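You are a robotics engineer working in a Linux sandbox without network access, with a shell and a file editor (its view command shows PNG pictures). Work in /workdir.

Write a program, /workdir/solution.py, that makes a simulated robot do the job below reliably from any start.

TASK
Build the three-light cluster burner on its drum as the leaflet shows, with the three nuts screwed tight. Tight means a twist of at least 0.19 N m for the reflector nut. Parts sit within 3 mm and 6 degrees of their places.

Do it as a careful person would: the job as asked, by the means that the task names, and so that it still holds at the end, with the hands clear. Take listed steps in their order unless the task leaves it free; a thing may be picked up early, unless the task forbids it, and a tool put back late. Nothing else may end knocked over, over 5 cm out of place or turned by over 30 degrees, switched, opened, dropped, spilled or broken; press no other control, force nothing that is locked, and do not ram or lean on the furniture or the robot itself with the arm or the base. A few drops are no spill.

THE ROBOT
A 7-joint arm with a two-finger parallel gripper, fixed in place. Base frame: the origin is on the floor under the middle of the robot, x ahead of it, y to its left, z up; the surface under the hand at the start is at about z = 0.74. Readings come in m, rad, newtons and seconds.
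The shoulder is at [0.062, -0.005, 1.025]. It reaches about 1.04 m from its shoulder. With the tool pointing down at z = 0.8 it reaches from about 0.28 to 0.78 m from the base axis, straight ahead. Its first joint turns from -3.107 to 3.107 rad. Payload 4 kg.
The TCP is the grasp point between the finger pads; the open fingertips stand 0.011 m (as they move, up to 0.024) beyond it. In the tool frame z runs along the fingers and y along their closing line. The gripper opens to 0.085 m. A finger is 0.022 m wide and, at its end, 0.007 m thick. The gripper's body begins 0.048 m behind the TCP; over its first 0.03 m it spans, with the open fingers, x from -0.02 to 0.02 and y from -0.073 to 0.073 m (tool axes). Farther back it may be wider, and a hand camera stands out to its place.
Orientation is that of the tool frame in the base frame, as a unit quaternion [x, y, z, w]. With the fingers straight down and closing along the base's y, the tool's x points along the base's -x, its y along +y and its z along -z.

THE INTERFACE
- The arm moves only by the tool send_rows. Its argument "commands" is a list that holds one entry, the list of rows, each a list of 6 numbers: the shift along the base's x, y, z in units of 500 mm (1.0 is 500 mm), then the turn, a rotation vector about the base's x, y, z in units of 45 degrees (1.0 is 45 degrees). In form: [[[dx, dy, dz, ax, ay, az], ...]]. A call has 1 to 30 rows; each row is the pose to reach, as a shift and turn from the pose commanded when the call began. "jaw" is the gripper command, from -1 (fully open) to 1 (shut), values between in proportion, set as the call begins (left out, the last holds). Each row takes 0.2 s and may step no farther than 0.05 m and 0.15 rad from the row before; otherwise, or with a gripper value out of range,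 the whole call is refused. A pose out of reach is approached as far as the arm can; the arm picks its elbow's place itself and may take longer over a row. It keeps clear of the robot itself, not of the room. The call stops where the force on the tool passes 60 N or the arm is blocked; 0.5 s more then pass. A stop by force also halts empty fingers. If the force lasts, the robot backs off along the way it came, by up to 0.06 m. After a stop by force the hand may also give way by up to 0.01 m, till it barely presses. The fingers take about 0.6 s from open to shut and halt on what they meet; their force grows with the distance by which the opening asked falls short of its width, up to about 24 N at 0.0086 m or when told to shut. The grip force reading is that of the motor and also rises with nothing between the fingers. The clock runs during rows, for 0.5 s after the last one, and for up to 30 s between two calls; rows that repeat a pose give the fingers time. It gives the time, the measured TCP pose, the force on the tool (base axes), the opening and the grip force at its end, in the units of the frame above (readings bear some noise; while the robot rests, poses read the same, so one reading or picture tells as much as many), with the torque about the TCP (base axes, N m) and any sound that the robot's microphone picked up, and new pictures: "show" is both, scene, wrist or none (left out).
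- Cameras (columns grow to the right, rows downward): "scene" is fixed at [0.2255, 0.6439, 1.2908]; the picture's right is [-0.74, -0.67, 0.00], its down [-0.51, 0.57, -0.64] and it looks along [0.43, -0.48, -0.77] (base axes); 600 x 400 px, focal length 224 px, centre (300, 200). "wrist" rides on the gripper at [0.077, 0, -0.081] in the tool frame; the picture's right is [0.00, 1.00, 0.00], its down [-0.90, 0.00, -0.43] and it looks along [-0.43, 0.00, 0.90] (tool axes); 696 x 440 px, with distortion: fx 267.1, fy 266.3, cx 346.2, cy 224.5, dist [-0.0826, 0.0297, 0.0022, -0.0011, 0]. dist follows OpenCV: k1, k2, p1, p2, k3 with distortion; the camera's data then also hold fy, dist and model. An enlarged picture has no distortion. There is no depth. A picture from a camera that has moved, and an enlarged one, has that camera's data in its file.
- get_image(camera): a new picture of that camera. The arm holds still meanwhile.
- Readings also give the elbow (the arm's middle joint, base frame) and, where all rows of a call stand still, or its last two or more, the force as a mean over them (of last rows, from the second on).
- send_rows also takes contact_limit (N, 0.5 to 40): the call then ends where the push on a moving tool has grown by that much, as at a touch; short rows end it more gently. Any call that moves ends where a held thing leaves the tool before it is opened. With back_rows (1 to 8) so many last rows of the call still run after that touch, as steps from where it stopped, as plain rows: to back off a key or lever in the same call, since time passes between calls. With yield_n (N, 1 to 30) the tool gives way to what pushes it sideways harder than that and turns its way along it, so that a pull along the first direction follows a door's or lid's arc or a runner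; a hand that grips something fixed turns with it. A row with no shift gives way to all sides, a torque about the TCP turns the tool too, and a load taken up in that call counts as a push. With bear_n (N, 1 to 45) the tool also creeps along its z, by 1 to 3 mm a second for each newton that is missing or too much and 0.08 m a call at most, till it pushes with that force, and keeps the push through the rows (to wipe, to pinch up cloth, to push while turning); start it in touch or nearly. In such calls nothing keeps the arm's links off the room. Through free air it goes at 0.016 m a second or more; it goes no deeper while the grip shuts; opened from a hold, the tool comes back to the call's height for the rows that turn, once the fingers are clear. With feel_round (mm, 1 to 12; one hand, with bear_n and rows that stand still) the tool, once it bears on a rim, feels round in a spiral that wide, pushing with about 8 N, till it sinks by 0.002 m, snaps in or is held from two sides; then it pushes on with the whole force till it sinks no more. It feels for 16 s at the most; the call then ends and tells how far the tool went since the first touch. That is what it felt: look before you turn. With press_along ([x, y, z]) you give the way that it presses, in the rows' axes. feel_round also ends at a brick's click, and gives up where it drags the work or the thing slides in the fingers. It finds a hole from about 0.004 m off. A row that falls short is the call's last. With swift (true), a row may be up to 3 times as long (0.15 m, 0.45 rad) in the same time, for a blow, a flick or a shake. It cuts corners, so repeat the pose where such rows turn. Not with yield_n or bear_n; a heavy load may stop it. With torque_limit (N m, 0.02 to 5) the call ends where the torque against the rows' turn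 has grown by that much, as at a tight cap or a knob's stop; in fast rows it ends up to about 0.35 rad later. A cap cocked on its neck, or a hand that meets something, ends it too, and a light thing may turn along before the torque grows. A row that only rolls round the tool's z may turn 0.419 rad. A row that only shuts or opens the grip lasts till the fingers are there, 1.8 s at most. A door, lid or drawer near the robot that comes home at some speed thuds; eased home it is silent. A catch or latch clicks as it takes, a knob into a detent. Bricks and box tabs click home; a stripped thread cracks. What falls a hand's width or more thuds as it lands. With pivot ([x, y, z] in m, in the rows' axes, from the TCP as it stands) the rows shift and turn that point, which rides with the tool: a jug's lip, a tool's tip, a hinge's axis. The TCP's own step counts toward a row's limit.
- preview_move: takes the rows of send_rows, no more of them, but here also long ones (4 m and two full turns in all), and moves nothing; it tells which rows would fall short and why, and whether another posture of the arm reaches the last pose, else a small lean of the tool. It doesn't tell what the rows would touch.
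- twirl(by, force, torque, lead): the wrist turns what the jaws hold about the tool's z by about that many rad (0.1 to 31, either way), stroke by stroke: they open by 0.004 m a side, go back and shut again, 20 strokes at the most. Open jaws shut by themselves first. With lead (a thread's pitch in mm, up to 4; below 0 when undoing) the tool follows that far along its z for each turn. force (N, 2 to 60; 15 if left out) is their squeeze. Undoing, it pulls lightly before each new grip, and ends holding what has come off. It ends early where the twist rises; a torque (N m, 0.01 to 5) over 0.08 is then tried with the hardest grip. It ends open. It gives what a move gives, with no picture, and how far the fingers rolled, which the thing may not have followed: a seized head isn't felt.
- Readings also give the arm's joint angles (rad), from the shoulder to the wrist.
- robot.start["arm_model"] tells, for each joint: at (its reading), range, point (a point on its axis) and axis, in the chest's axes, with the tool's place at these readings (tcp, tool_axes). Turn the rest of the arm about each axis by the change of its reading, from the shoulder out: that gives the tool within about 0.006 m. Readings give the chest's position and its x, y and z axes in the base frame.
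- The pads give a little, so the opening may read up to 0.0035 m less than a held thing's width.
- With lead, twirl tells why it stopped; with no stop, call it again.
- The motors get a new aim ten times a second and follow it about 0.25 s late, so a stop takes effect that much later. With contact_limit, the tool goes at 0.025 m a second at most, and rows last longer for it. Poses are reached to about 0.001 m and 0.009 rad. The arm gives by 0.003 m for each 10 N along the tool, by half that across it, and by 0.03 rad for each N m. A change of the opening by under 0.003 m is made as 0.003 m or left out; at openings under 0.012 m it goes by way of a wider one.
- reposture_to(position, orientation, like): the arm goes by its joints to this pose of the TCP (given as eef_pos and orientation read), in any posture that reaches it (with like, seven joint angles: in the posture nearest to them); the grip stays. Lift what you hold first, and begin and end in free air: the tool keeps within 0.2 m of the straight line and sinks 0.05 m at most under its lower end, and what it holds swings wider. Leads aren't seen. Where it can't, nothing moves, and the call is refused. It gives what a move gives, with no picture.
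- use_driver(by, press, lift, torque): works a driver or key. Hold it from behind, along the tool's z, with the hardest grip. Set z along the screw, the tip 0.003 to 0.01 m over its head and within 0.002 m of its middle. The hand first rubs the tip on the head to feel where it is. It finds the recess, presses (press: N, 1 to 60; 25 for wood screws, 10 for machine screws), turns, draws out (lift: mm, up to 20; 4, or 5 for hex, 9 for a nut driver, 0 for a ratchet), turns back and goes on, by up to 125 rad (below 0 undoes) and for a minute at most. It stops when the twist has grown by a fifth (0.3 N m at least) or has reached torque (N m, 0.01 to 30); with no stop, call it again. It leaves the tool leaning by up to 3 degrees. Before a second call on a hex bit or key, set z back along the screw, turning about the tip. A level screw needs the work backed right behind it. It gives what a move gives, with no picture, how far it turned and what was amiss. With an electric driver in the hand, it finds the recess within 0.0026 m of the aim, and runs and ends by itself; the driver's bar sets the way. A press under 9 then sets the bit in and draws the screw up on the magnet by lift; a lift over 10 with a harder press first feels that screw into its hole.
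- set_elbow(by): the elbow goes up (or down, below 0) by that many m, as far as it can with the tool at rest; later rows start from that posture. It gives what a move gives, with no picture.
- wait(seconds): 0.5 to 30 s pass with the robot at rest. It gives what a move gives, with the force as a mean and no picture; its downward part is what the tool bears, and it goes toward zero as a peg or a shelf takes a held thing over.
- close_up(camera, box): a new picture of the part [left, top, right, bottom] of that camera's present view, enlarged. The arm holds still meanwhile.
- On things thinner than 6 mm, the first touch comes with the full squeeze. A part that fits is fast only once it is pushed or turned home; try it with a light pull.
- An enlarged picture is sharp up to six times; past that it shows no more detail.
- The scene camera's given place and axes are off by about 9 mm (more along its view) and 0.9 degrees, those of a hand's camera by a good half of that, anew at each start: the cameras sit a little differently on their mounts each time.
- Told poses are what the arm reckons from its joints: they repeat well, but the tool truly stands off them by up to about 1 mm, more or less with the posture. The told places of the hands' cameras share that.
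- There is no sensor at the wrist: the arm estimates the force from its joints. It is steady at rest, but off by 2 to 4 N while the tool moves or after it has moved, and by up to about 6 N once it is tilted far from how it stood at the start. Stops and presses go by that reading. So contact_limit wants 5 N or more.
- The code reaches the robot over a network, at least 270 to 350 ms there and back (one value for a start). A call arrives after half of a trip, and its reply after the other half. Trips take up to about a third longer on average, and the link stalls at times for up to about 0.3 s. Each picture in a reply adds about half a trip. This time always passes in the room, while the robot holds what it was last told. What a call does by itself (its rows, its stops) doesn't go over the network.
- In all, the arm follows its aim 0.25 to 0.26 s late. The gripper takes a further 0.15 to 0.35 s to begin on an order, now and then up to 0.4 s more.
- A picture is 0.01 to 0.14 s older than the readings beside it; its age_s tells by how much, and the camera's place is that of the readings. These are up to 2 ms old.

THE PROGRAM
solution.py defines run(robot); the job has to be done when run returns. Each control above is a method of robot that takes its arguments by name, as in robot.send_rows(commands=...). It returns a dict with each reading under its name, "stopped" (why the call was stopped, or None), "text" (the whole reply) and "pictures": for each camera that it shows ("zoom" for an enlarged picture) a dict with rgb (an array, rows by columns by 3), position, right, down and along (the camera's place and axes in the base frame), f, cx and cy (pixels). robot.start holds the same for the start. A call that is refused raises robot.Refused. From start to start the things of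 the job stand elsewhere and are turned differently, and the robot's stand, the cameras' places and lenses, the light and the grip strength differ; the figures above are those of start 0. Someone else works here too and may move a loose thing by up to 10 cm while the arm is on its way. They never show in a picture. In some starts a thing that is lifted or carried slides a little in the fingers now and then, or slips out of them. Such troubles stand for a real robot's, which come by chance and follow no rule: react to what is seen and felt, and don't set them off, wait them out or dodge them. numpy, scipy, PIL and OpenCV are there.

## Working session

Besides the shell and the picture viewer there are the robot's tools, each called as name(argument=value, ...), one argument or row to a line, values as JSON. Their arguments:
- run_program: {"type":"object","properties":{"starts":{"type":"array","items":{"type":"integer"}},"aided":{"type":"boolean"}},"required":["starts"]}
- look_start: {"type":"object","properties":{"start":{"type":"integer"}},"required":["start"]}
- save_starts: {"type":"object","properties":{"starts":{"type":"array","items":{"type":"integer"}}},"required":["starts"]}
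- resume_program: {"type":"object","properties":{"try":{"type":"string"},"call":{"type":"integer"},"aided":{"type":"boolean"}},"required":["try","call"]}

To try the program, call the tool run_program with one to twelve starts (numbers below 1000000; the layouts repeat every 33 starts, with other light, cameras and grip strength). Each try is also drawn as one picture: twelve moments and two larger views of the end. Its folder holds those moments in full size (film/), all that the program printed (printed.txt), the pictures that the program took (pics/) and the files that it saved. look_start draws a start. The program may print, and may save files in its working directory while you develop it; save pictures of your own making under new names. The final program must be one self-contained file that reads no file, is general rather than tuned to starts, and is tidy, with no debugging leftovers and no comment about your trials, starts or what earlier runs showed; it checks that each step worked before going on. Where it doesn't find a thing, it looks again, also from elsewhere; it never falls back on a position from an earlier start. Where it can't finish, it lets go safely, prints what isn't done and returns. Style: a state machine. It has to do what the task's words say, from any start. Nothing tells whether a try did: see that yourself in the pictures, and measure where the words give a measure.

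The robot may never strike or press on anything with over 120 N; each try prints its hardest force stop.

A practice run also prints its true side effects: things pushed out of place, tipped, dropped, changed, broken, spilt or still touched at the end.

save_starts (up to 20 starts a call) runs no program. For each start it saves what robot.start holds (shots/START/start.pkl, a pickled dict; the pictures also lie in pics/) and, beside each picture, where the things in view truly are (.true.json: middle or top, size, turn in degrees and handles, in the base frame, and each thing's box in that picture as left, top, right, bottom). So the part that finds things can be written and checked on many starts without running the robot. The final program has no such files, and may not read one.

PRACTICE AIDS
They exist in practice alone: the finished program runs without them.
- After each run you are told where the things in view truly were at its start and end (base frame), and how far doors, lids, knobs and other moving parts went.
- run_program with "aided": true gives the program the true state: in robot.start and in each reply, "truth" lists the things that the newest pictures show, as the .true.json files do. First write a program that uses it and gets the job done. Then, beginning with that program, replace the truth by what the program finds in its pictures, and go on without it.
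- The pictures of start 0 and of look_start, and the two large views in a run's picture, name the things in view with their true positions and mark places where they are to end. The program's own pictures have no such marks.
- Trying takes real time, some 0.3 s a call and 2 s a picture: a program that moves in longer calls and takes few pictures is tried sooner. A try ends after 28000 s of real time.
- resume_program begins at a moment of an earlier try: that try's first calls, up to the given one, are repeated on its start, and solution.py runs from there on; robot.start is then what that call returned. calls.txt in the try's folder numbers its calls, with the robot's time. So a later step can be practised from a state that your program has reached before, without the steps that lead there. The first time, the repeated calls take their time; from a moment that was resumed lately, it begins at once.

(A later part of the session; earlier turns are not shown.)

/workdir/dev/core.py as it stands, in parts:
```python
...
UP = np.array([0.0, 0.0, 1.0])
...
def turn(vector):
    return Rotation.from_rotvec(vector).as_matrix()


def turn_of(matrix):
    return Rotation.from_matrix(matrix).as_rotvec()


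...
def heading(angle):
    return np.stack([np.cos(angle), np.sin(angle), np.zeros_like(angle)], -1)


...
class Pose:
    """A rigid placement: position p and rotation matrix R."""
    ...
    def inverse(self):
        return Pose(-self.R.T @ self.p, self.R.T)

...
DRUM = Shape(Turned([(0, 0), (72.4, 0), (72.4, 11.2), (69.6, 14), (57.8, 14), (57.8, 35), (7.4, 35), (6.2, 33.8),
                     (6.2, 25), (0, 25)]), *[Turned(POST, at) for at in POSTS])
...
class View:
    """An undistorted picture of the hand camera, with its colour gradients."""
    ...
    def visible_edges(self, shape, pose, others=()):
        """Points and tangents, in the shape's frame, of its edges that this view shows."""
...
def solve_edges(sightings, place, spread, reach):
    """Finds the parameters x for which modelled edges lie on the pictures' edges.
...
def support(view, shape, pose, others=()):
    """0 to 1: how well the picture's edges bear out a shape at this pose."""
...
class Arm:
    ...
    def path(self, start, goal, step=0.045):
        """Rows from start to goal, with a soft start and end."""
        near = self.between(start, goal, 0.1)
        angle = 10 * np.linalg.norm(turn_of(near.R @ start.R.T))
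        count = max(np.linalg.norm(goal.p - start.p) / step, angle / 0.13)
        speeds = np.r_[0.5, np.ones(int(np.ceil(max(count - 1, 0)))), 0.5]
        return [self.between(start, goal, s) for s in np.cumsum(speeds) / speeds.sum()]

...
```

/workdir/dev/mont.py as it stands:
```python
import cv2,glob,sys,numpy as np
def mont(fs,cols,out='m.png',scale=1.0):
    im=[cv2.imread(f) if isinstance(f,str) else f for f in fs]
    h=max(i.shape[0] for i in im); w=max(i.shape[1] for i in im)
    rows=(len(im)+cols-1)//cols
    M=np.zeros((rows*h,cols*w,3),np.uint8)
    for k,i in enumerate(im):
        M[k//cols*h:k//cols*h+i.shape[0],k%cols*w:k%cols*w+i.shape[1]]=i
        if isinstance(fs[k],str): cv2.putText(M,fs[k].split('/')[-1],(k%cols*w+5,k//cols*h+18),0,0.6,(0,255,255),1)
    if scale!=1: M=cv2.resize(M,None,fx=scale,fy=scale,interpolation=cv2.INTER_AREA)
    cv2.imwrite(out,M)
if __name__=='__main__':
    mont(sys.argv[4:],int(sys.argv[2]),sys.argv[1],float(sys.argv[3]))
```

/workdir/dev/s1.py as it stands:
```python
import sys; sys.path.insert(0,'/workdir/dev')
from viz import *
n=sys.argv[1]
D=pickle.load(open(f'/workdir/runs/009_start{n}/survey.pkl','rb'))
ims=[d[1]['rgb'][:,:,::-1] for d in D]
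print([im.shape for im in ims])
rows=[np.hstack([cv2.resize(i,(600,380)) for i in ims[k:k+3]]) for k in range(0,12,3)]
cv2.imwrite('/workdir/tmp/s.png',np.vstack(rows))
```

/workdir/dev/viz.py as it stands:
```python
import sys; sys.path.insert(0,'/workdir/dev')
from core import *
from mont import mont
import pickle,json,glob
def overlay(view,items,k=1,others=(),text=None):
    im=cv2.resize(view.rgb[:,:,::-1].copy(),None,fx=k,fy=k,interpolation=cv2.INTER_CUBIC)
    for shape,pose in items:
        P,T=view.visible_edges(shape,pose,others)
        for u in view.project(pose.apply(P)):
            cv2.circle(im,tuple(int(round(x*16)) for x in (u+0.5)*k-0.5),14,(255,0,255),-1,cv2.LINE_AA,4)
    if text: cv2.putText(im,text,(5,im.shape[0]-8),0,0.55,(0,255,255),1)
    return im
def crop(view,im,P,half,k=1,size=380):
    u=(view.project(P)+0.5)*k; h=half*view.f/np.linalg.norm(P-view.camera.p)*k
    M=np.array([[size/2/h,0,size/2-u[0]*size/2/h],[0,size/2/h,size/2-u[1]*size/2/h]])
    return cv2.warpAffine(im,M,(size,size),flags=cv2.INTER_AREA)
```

View /workdir/tmp/s.png

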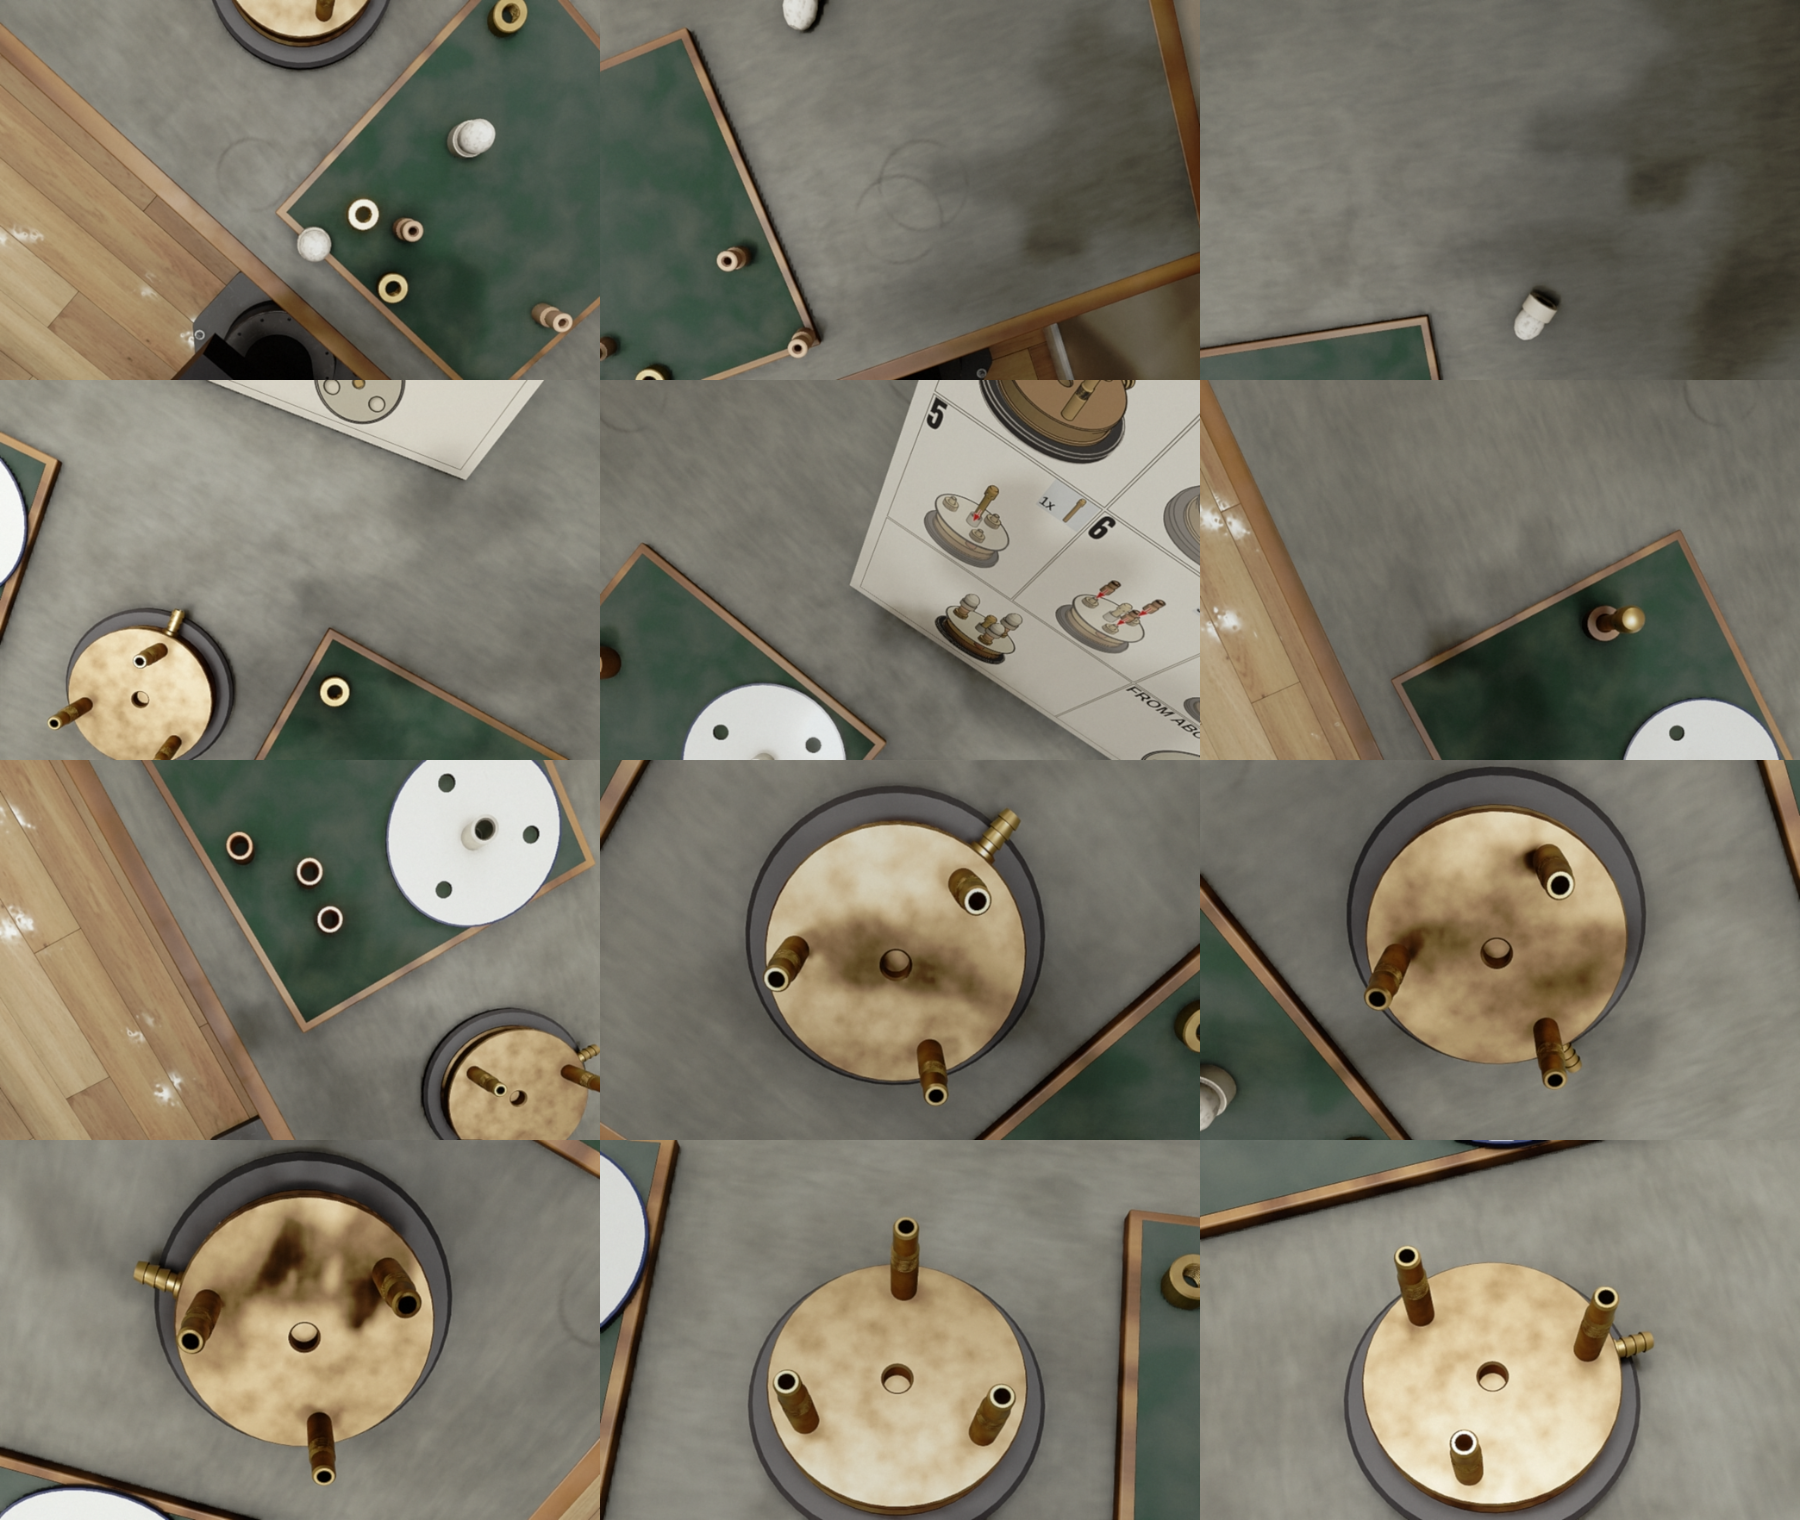

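```bash
cd /workdir && python3 - <<'E'
import pickle,json,numpy as np
s=pickle.load(open('shots/0/start.pkl','rb'))
m=s['arm_model']; print({k:(np.round(v,3).tolist() if k in('range','at') else '') for k,v in m.items()})
for n in range(33):
    T=json.load(open(f'shots/{n}/pics/000_scene.true.json'))
    T=T if isinstance(T,list) else T.get('things',T)
    for t in T:
        if t.get('tilt',0)>5 and 'leaflet' not in t['name']:
            c=t['centre']; b=np.degrees(np.arctan2(c[1],c[0]-.06))
            print(n,t['name'],c,'rho %.3f bearing %.0f'%(np.hypot(c[0]-.06,c[1]),b),'yaw',t['yaw'],'tilt',t['tilt'])
E
cat > dev/c1.py <<'E'
import sys; sys.path.insert(0,'/workdir/dev')
from viz import *
import time
TABLE=0.74
def calibrate(views,drum,reach,zs):
    base=views[0].told.inverse()@views[0].camera
    def parts(x):
        return base@Pose(x[:3],turn(x[3:6])), Pose(drum.p+x[6:9],turn(x[9]*UP)@drum.R)
    def place(x):
        m,d=parts(x); return [(v.told@m).inverse()@d for v in views]
    s=[(v,*v.visible_edges(DRUM,drum)) for v in views]
    x=solve_edges(s,place,[.006]*3+[.015]*3+[.01,.01,zs,.1],reach)
    m,d=parts(x)
    for v in views: v.camera=v.told@m
    return m,d
for n in [0,1,9,11,13,22,24,26,27,28,30,31]:
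    D=pickle.load(open(f'/workdir/runs/009_start{n}/survey.pkl','rb'))
    T=[t for d in D for t in (d[3] or []) if t['name']=='cluster drum'][0]
    a=np.radians(T['yaw']+90); drum=Pose(np.r_[T['centre'][:2],TABLE]-0.0035*heading(a),turn(a*UP))
    for zs in (1e-5,0.005):
      V=[View(d[1],d[2],Pose()) for d in D if d[0]=='cal']; d=drum
      t0=time.time()
      for reach in (.012,.006,.003,.0015,.001): m,d=calibrate(V,d,reach,zs)
      print(n,'mount',np.round(m.p*1e3,1),np.round(np.degrees(turn_of(m.R)),2),'drum',np.round((d.p-drum.p)*1e3,1),'%.1f'%np.degrees(turn_of(d.R@drum.R.T)[2]),np.round([support(v,DRUM,d) for v in V],2),'%.1fs'%(time.time()-t0))
E
python3 dev/c1.py
```

```text
{'at': [0.356, 0.502, 0.756, 1.405, -0.343, 1.366, -2.735], 'range': [[-3.054, 3.054], [-2.199, 2.199], [-3.054, 3.054], [0.035, 2.531], [-3.054, 3.054], [-2.042, 2.042], [-3.054, 3.054]], 'point': '', 'axis': '', 'slides': '', 'tcp': '', 'tool_axes': ''}
0 round mantle [0.569, -0.107, 0.753] rho 0.520 bearing -12 yaw -108.0 tilt 96
1 spacer sleeve [0.379, 0.846, 0.75] rho 0.904 bearing 69 yaw 176.0 tilt 90
8 round mantle [0.617, -0.109, 0.753] rho 0.568 bearing -11 yaw -152.0 tilt 96
11 round mantle [0.359, -0.044, 0.753] rho 0.302 bearing -8 yaw -68.0 tilt 96
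19 round mantle [0.621, -0.107, 0.753] rho 0.571 bearing -11 yaw 158.0 tilt 96
22 spacer sleeve [0.603, 0.628, 0.75] rho 0.830 bearing 49 yaw -87.0 tilt 90
23 spacer sleeve [0.404, 0.752, 0.75] rho 0.827 bearing 65 yaw -9.0 tilt 90
24 spacer sleeve [0.609, 0.768, 0.75] rho 0.944 bearing 54 yaw -96.0 tilt 90
27 round mantle [0.666, -0.127, 0.753] rho 0.619 bearing -12 yaw -153.0 tilt 96
30 reflector nut [0.403, -0.061, 0.753] rho 0.348 bearing -10 yaw 3.0 tilt 42
31 round mantle [0.431, -0.161, 0.753] rho 0.404 bearing -23 yaw -62.0 tilt 96
0 mount [-3.8 -5.5 -1.7] [ 0.27  0.99 -0.52] drum [ 1.3  0.  -0.1] 0.4 [0.81 0.77 0.8  0.79 0.71] 0.4s
0 mount [-3.7 -6.8 -1.1] [ 0.03  0.97 -0.55] drum [ 1.4  0.  -1.4] 0.5 [0.82 0.78 0.8  0.82 0.78] 0.4s
1 mount [ 3.1 -3.5 -1.6] [0.06 0.27 0.17] drum [-0.2  0.8 -0.1] -0.5 [0.82 0.8  0.82 0.83 0.83] 0.4s
1 mount [ 3.  -3.7 -1.4] [0.04 0.29 0.14] drum [-0.2  0.8 -0.5] -0.5 [0.83 0.8  0.82 0.83 0.83] 0.4s
9 mount [-2.9  6.1 -5.2] [ 0.62 -0.78  0.92] drum [-0.5 -0.3  0. ] -1.8 [0.82 0.77 0.82 0.79 0.74] 0.4s
9 mount [-2.9  6.3 -5.3] [ 0.64 -0.78  0.91] drum [-0.5 -0.3  0.2] -1.8 [0.82 0.77 0.82 0.79 0.74] 0.4s
11 mount [-1.6  1.2  9.8] [ 0.09  0.07 -0.48] drum [ 0.3  0.2 -0.1] 0.2 [0.83 0.8  0.81 0.81 0.83] 0.4s
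11 mount [-1.6  1.  10.1] [ 0.07  0.06 -0.47] drum [ 0.3  0.3 -0.5] 0.2 [0.83 0.8  0.81 0.81 0.83] 0.4s
13 mount [1.5 9.2 7.8] [ 0.72  0.21 -1.29] drum [-0.3  0.9 -0.1] 1.0 [0.84 0.82 0.82 0.81 0.81] 0.5s
13 mount [2.1 8.7 8. ] [ 0.61  0.02 -1.07] drum [-0.4  1.  -0.5] 0.7 [0.83 0.82 0.82 0.82 0.83] 0.5s
22 mount [-0.4 -6.3 19.7] [-0.4   0.31  0.06] drum [-0.7 -0.5 -0. ] 0.3 [0.83 0.8  0.82 0.84 0.82] 0.5s
22 mount [-0.3 -6.3 19.9] [-0.4   0.31  0.06] drum [-0.7 -0.5 -0.2] 0.4 [0.83 0.8  0.82 0.84 0.82] 0.5s
24 mount [-2.3 -0.4  1.6] [-0.39  0.12  0.59] drum [ 0.5 -0.5 -0.1] -0.5 [0.79 0.75 0.76 0.79 0.79] 0.5s
24 mount [-2.3 -0.6  1.8] [-0.41  0.12  0.58] drum [ 0.5 -0.5 -0.3] -0.5 [0.79 0.75 0.76 0.79 0.79] 0.5s
26 mount [ 2.6  3.2 -0.9] [-0.04  0.15 -0.29] drum [-1.4 -0.9 -0.1] 0.1 [0.79 0.76 0.77 0.76 0.78] 0.5s
26 mount [ 2.6  3.  -0.5] [-0.06  0.14 -0.24] drum [-1.3 -0.9 -0.7] 0.1 [0.8  0.76 0.77 0.77 0.77] 0.5s
27 mount [-2.1  0.5 11.1] [ 0.04  0.19 -0.32] drum [ 0.4  0.5 -0.1] 0.5 [0.79 0.78 0.8  0.79 0.79] 0.5s
27 mount [-2.1  0.1 11.5] [-0.02  0.2  -0.32] drum [ 0.4  0.5 -0.8] 0.5 [0.79 0.78 0.8  0.79 0.79] 0.5s
28 mount [1.1 1.8 3.7] [ 0.45 -0.06  0.59] drum [-0.3  0.5 -0.1] -0.7 [0.83 0.81 0.82 0.8  0.81] 0.5s
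28 mount [1.  1.4 4. ] [ 0.38 -0.05  0.56] drum [-0.3  0.6 -0.7] -0.7 [0.83 0.81 0.82 0.8  0.81] 0.4s
30 mount [-2.1  0.6  6. ] [ 0.28 -0.16  0.07] drum [ 0.1 -0.5 -0.1] -0.3 [0.81 0.78 0.8  0.8  0.8 ] 0.4s
30 mount [-2.   0.4  6.2] [ 0.26 -0.17  0.08] drum [ 0.1 -0.5 -0.5] -0.3 [0.81 0.78 0.8  0.8  0.81] 0.4s
31 mount [0.1 1.2 3.3] [ 0.16 -0.16  0.34] drum [-0.2  0.7 -0.1] -1.0 [0.84 0.82 0.83 0.79 0.83] 0.5s
31 mount [-0.2  0.3  3.7] [-0.01 -0.05  0.18] drum [-0.1  0.7 -0.9] -0.8 [0.85 0.82 0.83 0.84 0.83] 0.5s
```

```bash
cd /workdir && cat > dev/c2.py <<'E'
import sys; sys.path.insert(0,'/workdir/dev')
from viz import *
import time
TABLE=0.74
def calibrate(views,drum,reach,zs):
    base=views[0].told.inverse()@views[0].camera
    def parts(x):
        return base@Pose(x[:3],turn(x[3:6])), Pose(drum.p+x[6:9],turn(x[9]*UP)@drum.R)
    def place(x):
        m,d=parts(x); out=[]
        for v in views:
            q=(v.told@m).inverse()@d
            S=np.diag([1+x[10],1+x[10],1]); out.append(Pose(S@q.p,S@q.R))
        return out
    s=[(v,*v.visible_edges(DRUM,drum)) for v in views]
    x=solve_edges(s,place,[.006]*3+[.015]*3+[.01,.01,.003,.1,zs],reach)
    m,d=parts(x)
    for v in views: v.camera=v.told@m; v.f*=1+x[10]
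    return m,d
for n in [0,1,9,11,13,22,24,26,27,28,30,31]:
    D=pickle.load(open(f'/workdir/runs/009_start{n}/survey.pkl','rb'))
    T=[t for d in D for t in (d[3] or []) if t['name']=='cluster drum'][0]
    a=np.radians(T['yaw']+90); drum=Pose(np.r_[T['centre'][:2],TABLE]-0.0035*heading(a),turn(a*UP))
    for zs in (1e-7,0.02):
      V=[View(d[1],d[2],Pose()) for d in D]; d=drum; f0=V[0].f
      for reach in (.012,.006,.003,.0015,.001,.001,.001,.001,.001): m,d=calibrate(V,d,reach,zs)
      print(n,'mount',np.round(m.p*1e3,1),np.round(np.degrees(turn_of(m.R)),2),'drum',np.round((d.p-drum.p)*1e3,1),'f %.4f'%(V[0].f/f0),np.round([support(v,DRUM,d) for v in V],2))
E
python3 dev/c2.py
```

```text
0 mount [-3.  -7.3 -1.2] [-0.09  0.71 -0.03] drum [ 1.4  0.1 -1.4] f 1.0000 [0.56 0.   0.   0.62 0.   0.   0.51 0.82 0.78 0.8  0.82 0.78]
0 mount [-3.1 -7.2 -1.8] [-0.06  0.73 -0.02] drum [ 1.4  0.1 -1.4] f 1.0025 [0.56 0.   0.   0.6  0.   0.   0.5  0.82 0.78 0.8  0.82 0.78]
1 mount [ 2.8 -4.  -1.5] [-0.04  0.35  0.11] drum [-0.2  0.8 -0.5] f 1.0000 [0.65 0.   0.   0.53 0.   0.   0.62 0.83 0.8  0.82 0.83 0.83]
1 mount [ 2.6 -4.4  0.5] [-0.11  0.41  0.12] drum [-0.2  0.8 -0.5] f 0.9911 [0.65 0.   0.   0.54 0.   0.   0.69 0.82 0.8  0.82 0.82 0.83]
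9 mount [-4.1  6.  -5.3] [ 0.55 -0.3  -0.06] drum [-0.4 -0.4  0.1] f 1.0000 [0.   0.   0.   0.54 0.   0.   0.62 0.82 0.78 0.82 0.8  0.77]
9 mount [-3.6  5.1 -0.3] [ 0.35 -0.43 -0.05] drum [-0.4 -0.3  0.2] f 0.9769 [0.   0.   0.   0.65 0.   0.   0.69 0.82 0.78 0.82 0.8  0.76]
11 mount [-1.   1.3 10.1] [ 0.13 -0.06 -0.61] drum [ 0.3  0.3 -0.5] f 1.0000 [0.   0.   0.   0.84 0.   0.   0.61 0.83 0.8  0.81 0.81 0.83]
11 mount [-1.   1.4  9.6] [ 0.16 -0.07 -0.61] drum [ 0.3  0.3 -0.5] f 1.0021 [0.   0.   0.   0.84 0.   0.   0.61 0.83 0.8  0.81 0.81 0.83]
13 mount [2.6 8.4 8. ] [ 0.55 -0.21 -0.61] drum [-0.4  1.  -0.6] f 1.0000 [0.   0.   0.   0.74 0.   0.   0.51 0.83 0.82 0.82 0.82 0.83]
13 mount [2.6 8.3 9.1] [ 0.52 -0.22 -0.61] drum [-0.4  1.  -0.5] f 0.9949 [0.   0.   0.   0.76 0.   0.   0.52 0.83 0.82 0.82 0.82 0.83]
22 mount [-0.  -6.5 19.8] [-0.46  0.26 -0.1 ] drum [-0.7 -0.5 -0.2] f 1.0000 [0.54 0.   0.   0.73 0.   0.   0.5  0.83 0.8  0.82 0.84 0.82]
22 mount [-0.1 -6.7 20.4] [-0.51  0.26 -0.09] drum [-0.7 -0.5 -0.2] f 0.9966 [0.55 0.   0.   0.75 0.   0.   0.52 0.83 0.8  0.82 0.84 0.82]
24 mount [-2.6 -0.7  1.7] [-0.45  0.2   0.57] drum [ 0.5 -0.5 -0.4] f 1.0000 [0.   0.   0.   0.46 0.   0.   0.62 0.79 0.75 0.76 0.79 0.79]
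24 mount [-2.7 -0.8  3. ] [-0.48  0.22  0.61] drum [ 0.5 -0.5 -0.4] f 0.9941 [0.   0.   0.   0.48 0.   0.   0.65 0.79 0.75 0.76 0.79 0.79]
26 mount [ 3.2  3.5 -0.6] [ 0.05  0.06 -0.46] drum [-1.3 -1.  -0.7] f 1.0000 [0.   0.   0.   0.68 0.6  0.   0.51 0.79 0.76 0.77 0.77 0.77]
26 mount [3.4 3.4 0.8] [ 0.03  0.01 -0.46] drum [-1.3 -1.  -0.7] f 0.9941 [0.   0.   0.   0.71 0.6  0.   0.51 0.79 0.76 0.77 0.77 0.77]
27 mount [-1.7  0.5 11.6] [ 0.08  0.07 -0.33] drum [ 0.4  0.6 -0.7] f 1.0000 [0.   0.   0.   0.78 0.   0.   0.   0.79 0.78 0.79 0.79 0.79]
27 mount [-1.7  0.5 11.5] [ 0.08  0.07 -0.32] drum [ 0.4  0.6 -0.7] f 1.0003 [0.   0.   0.   0.78 0.   0.   0.   0.79 0.78 0.79 0.79 0.79]
28 mount [1.8 1.4 4. ] [ 0.39 -0.18  0.25] drum [-0.3  0.6 -0.7] f 1.0000 [0.   0.   0.   0.8  0.   0.   0.53 0.83 0.81 0.82 0.8  0.81]
28 mount [1.7 1.1 5.1] [ 0.33 -0.16  0.26] drum [-0.3  0.6 -0.7] f 0.9946 [0.   0.   0.   0.8  0.   0.   0.53 0.83 0.81 0.82 0.8  0.81]
30 mount [-1.8  0.4  6.2] [ 0.26 -0.24  0.11] drum [ 0.1 -0.5 -0.4] f 1.0000 [0.   0.   0.   0.81 0.   0.   0.62 0.82 0.78 0.8  0.8  0.8 ]
30 mount [-1.8  0.5  5.5] [ 0.29 -0.24  0.1 ] drum [ 0.1 -0.5 -0.5] f 1.0035 [0.   0.   0.   0.81 0.   0.   0.73 0.82 0.78 0.8  0.8  0.81]
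31 mount [ 0.  -0.3  3.6] [-0.17 -0.03 -0.27] drum [-0.2  0.6 -0.9] f 1.0000 [0.63 0.   0.   0.73 0.   0.   0.45 0.84 0.82 0.82 0.84 0.83]
31 mount [ 0.  -0.5  4. ] [-0.19 -0.03 -0.27] drum [-0.2  0.6 -0.9] f 0.9978 [0.63 0.   0.   0.74 0.   0.   0.45 0.84 0.82 0.82 0.84 0.83]
```

```bash
cd /workdir && python3 - <<'E'
import json,numpy as np
for n in range(33):
    T=json.load(open(f'shots/{n}/pics/000_scene.true.json'))
    T=T if isinstance(T,list) else T.get('things',T)
    L=[t for t in T if 'leaflet' in t['name']]
    B=[t for t in T if 'board' in t['name']]
    P=[t for t in T if t not in L and t not in B]
    s=''
    if L:
        l=L[0]; a=np.radians(l['yaw']); u=np.array([np.cos(a),np.sin(a)]); v=np.array([-u[1],u[0]])
        def d(t):
            q=np.array(t['centre'][:2])-l['centre'][:2]; return np.hypot(max(abs(q@u)-l['size'][0]/2,0),max(abs(q@v)-l['size'][1]/2,0))
        t=min(P,key=d); s=f"{l['centre']} {l['size']} {l['yaw']} {l.get('tilt')} nearest {t['name']} {d(t):.3f}"
    r=min((np.hypot(t['centre'][0]-.06,t['centre'][1]),t['name']) for t in P)
    print(n,len(P),len(B),s,'| rho min %.3f %s'%r)
print([t for t in T if 'board' in t['name'] or 'pilot' in t['name']])
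E
```

```text
0 15 1  | rho min 0.257 clay nozzle
1 15 1  | rho min 0.268 reflector nut
2 15 1  | rho min 0.432 reflector nut
3 15 1  | rho min 0.312 reflector nut
4 15 1  | rho min 0.431 clay nozzle
5 15 1  | rho min 0.354 clay nozzle
6 15 1  | rho min 0.315 round mantle
7 15 1  | rho min 0.279 round mantle
8 15 1  | rho min 0.311 clay nozzle
9 15 1  | rho min 0.311 round mantle
10 15 1  | rho min 0.315 clay nozzle
11 15 1  | rho min 0.302 round mantle
12 15 1  | rho min 0.374 reflector nut
13 15 1  | rho min 0.318 clay nozzle
14 15 1  | rho min 0.318 reflector nut
15 15 1  | rho min 0.345 clay nozzle
16 15 1  | rho min 0.420 reflector nut
17 15 0  | rho min 0.370 clay nozzle
18 15 1  | rho min 0.330 round mantle
19 15 1  | rho min 0.298 reflector nut
20 15 1  | rho min 0.296 reflector nut
21 15 1  | rho min 0.277 reflector nut
22 15 1  | rho min 0.247 clay nozzle
23 15 1  | rho min 0.322 reflector nut
24 15 0  | rho min 0.350 reflector nut
25 15 1  | rho min 0.399 reflector nut
26 15 0  | rho min 0.371 reflector nut
27 15 1  | rho min 0.397 reflector nut
28 15 1  | rho min 0.386 reflector nut
29 15 1  | rho min 0.433 round mantle
30 15 1  | rho min 0.348 reflector nut
31 15 1  | rho min 0.264 clay nozzle
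32 15 1  | rho min 0.283 clay nozzle
[{'name': 'pilot tube', 'centre': [0.491, 0.788, 0.797], 'size': [0.018, 0.018, 0.094], 'yaw': -90.0, 'tilt': 0, 'foot_top_z': [0.75, 0.844], 'box': [339, 294, 350, 305]}, {'name': 'cluster burner parts board', 'centre': [0.449, 0.177, 0.745], 'size': [0.27, 0.28, 0.01], 'yaw': -87.0, 'tilt': 0, 'foot_top_z': [0.74, 0.75], 'box': [84, 206, 195, 306]}]
```

```bash
cd /workdir && python3 - <<'E'
import pickle,numpy as np
for n in [0,1,9,11,13,22,24,26,27,28,30,31]:
    D=pickle.load(open(f'/workdir/runs/009_start{n}/survey.pkl','rb'))
    T={}
    for d in D:
        for t in d[3] or []: T[(t['name'],tuple(t['centre']))]=t
    T=list(T.values())
    L=[t for t in T if 'leaflet' in t['name']]; B=[t for t in T if 'board' in t['name']]
    P=[t for t in T if t not in L and t not in B]
    s=''
    if L:
        l=L[0]; a=np.radians(l['yaw']); u=np.array([np.cos(a),np.sin(a)]); v=np.array([-u[1],u[0]])
        def d(t):
            q=np.array(t['centre'][:2])-l['centre'][:2]; return np.hypot(max(abs(q@u)-l['size'][0]/2,0),max(abs(q@v)-l['size'][1]/2,0))
        t=min(P,key=d); s=f"{l['centre']} {l['size']} {l['yaw']} {l.get('tilt')} nearest {t['name']} {d(t):.3f}"
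    print(n,len(P),[(b['centre'][:2],b['size'],b['yaw']) for b in B],s)
E
python3 dev/s1.py 24
```

```text
0 15 [([0.445, 0.12], [0.27, 0.28, 0.01], -90.0), ([0.449, 0.64], [0.27, 0.28, 0.034], -86.0)] [0.805, 0.44, 0.873] [0.42, 0.193, 0.265] -80.0 0 nearest enamel reflector 0.168
1 15 [([0.441, 0.162], [0.27, 0.28, 0.01], -88.0), ([0.445, 0.69], [0.27, 0.28, 0.034], -90.0)] [0.816, 0.495, 0.873] [0.42, 0.193, 0.265] -73.0 0 nearest pilot tube 0.213
9 15 [([0.421, 0.218], [0.27, 0.28, 0.01], -88.0), ([0.445, 0.74], [0.27, 0.28, 0.034], -90.0)] [0.762, 0.391, 0.873] [0.42, 0.193, 0.265] -98.0 0 nearest round mantle 0.160
11 15 [([0.545, 0.12], [0.27, 0.28, 0.01], -90.0), ([0.567, 0.649], [0.27, 0.28, 0.034], -94.0)] [0.896, 0.424, 0.873] [0.42, 0.193, 0.265] -92.0 0 nearest round mantle 0.182
13 15 [([0.497, 0.126], [0.27, 0.28, 0.01], -87.0), ([0.495, 0.64], [0.27, 0.28, 0.034], -90.0)] 
22 15 [([0.438, 0.048], [0.27, 0.28, 0.01], -79.0), ([0.445, 0.59], [0.27, 0.28, 0.034], -90.0)] [0.816, 0.272, 0.873] [0.42, 0.193, 0.265] -85.0 0 nearest spacer sleeve 0.184
24 15 [([0.445, 0.22], [0.27, 0.28, 0.01], -90.0), ([0.445, 0.74], [0.27, 0.28, 0.034], -90.0)] [0.804, 0.492, 0.873] [0.42, 0.193, 0.265] -109.0 0 nearest round mantle 0.106
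26 15 [([0.544, 0.18], [0.27, 0.28, 0.01], -93.0), ([0.569, 0.691], [0.27, 0.28, 0.034], -90.0)] 
27 15 [([0.578, 0.122], [0.27, 0.28, 0.01], -90.0), ([0.603, 0.646], [0.27, 0.28, 0.034], -95.0)] 
28 15 [([0.545, 0.12], [0.27, 0.28, 0.01], -90.0), ([0.521, 0.642], [0.27, 0.28, 0.034], -92.0)] 
30 15 [([0.545, 0.07], [0.27, 0.28, 0.01], -90.0), ([0.542, 0.595], [0.27, 0.28, 0.034], -88.0)] [0.832, 0.246, 0.873] [0.42, 0.193, 0.265] -86.0 0 nearest round mantle 0.119
31 15 [([0.446, 0.067], [0.27, 0.28, 0.01], -90.0), ([0.457, 0.592], [0.27, 0.28, 0.034], -92.0)] [0.787, 0.322, 0.873] [0.42, 0.193, 0.265] -86.0 0 nearest enamel reflector 0.161
[(441, 696, 3), (441, 696, 3), (441, 696, 3), (441, 696, 3), (441, 696, 3), (441, 696, 3), (441, 696, 3), (441, 696, 3), (441, 696, 3), (441, 696, 3), (441, 696, 3), (441, 696, 3)]
```

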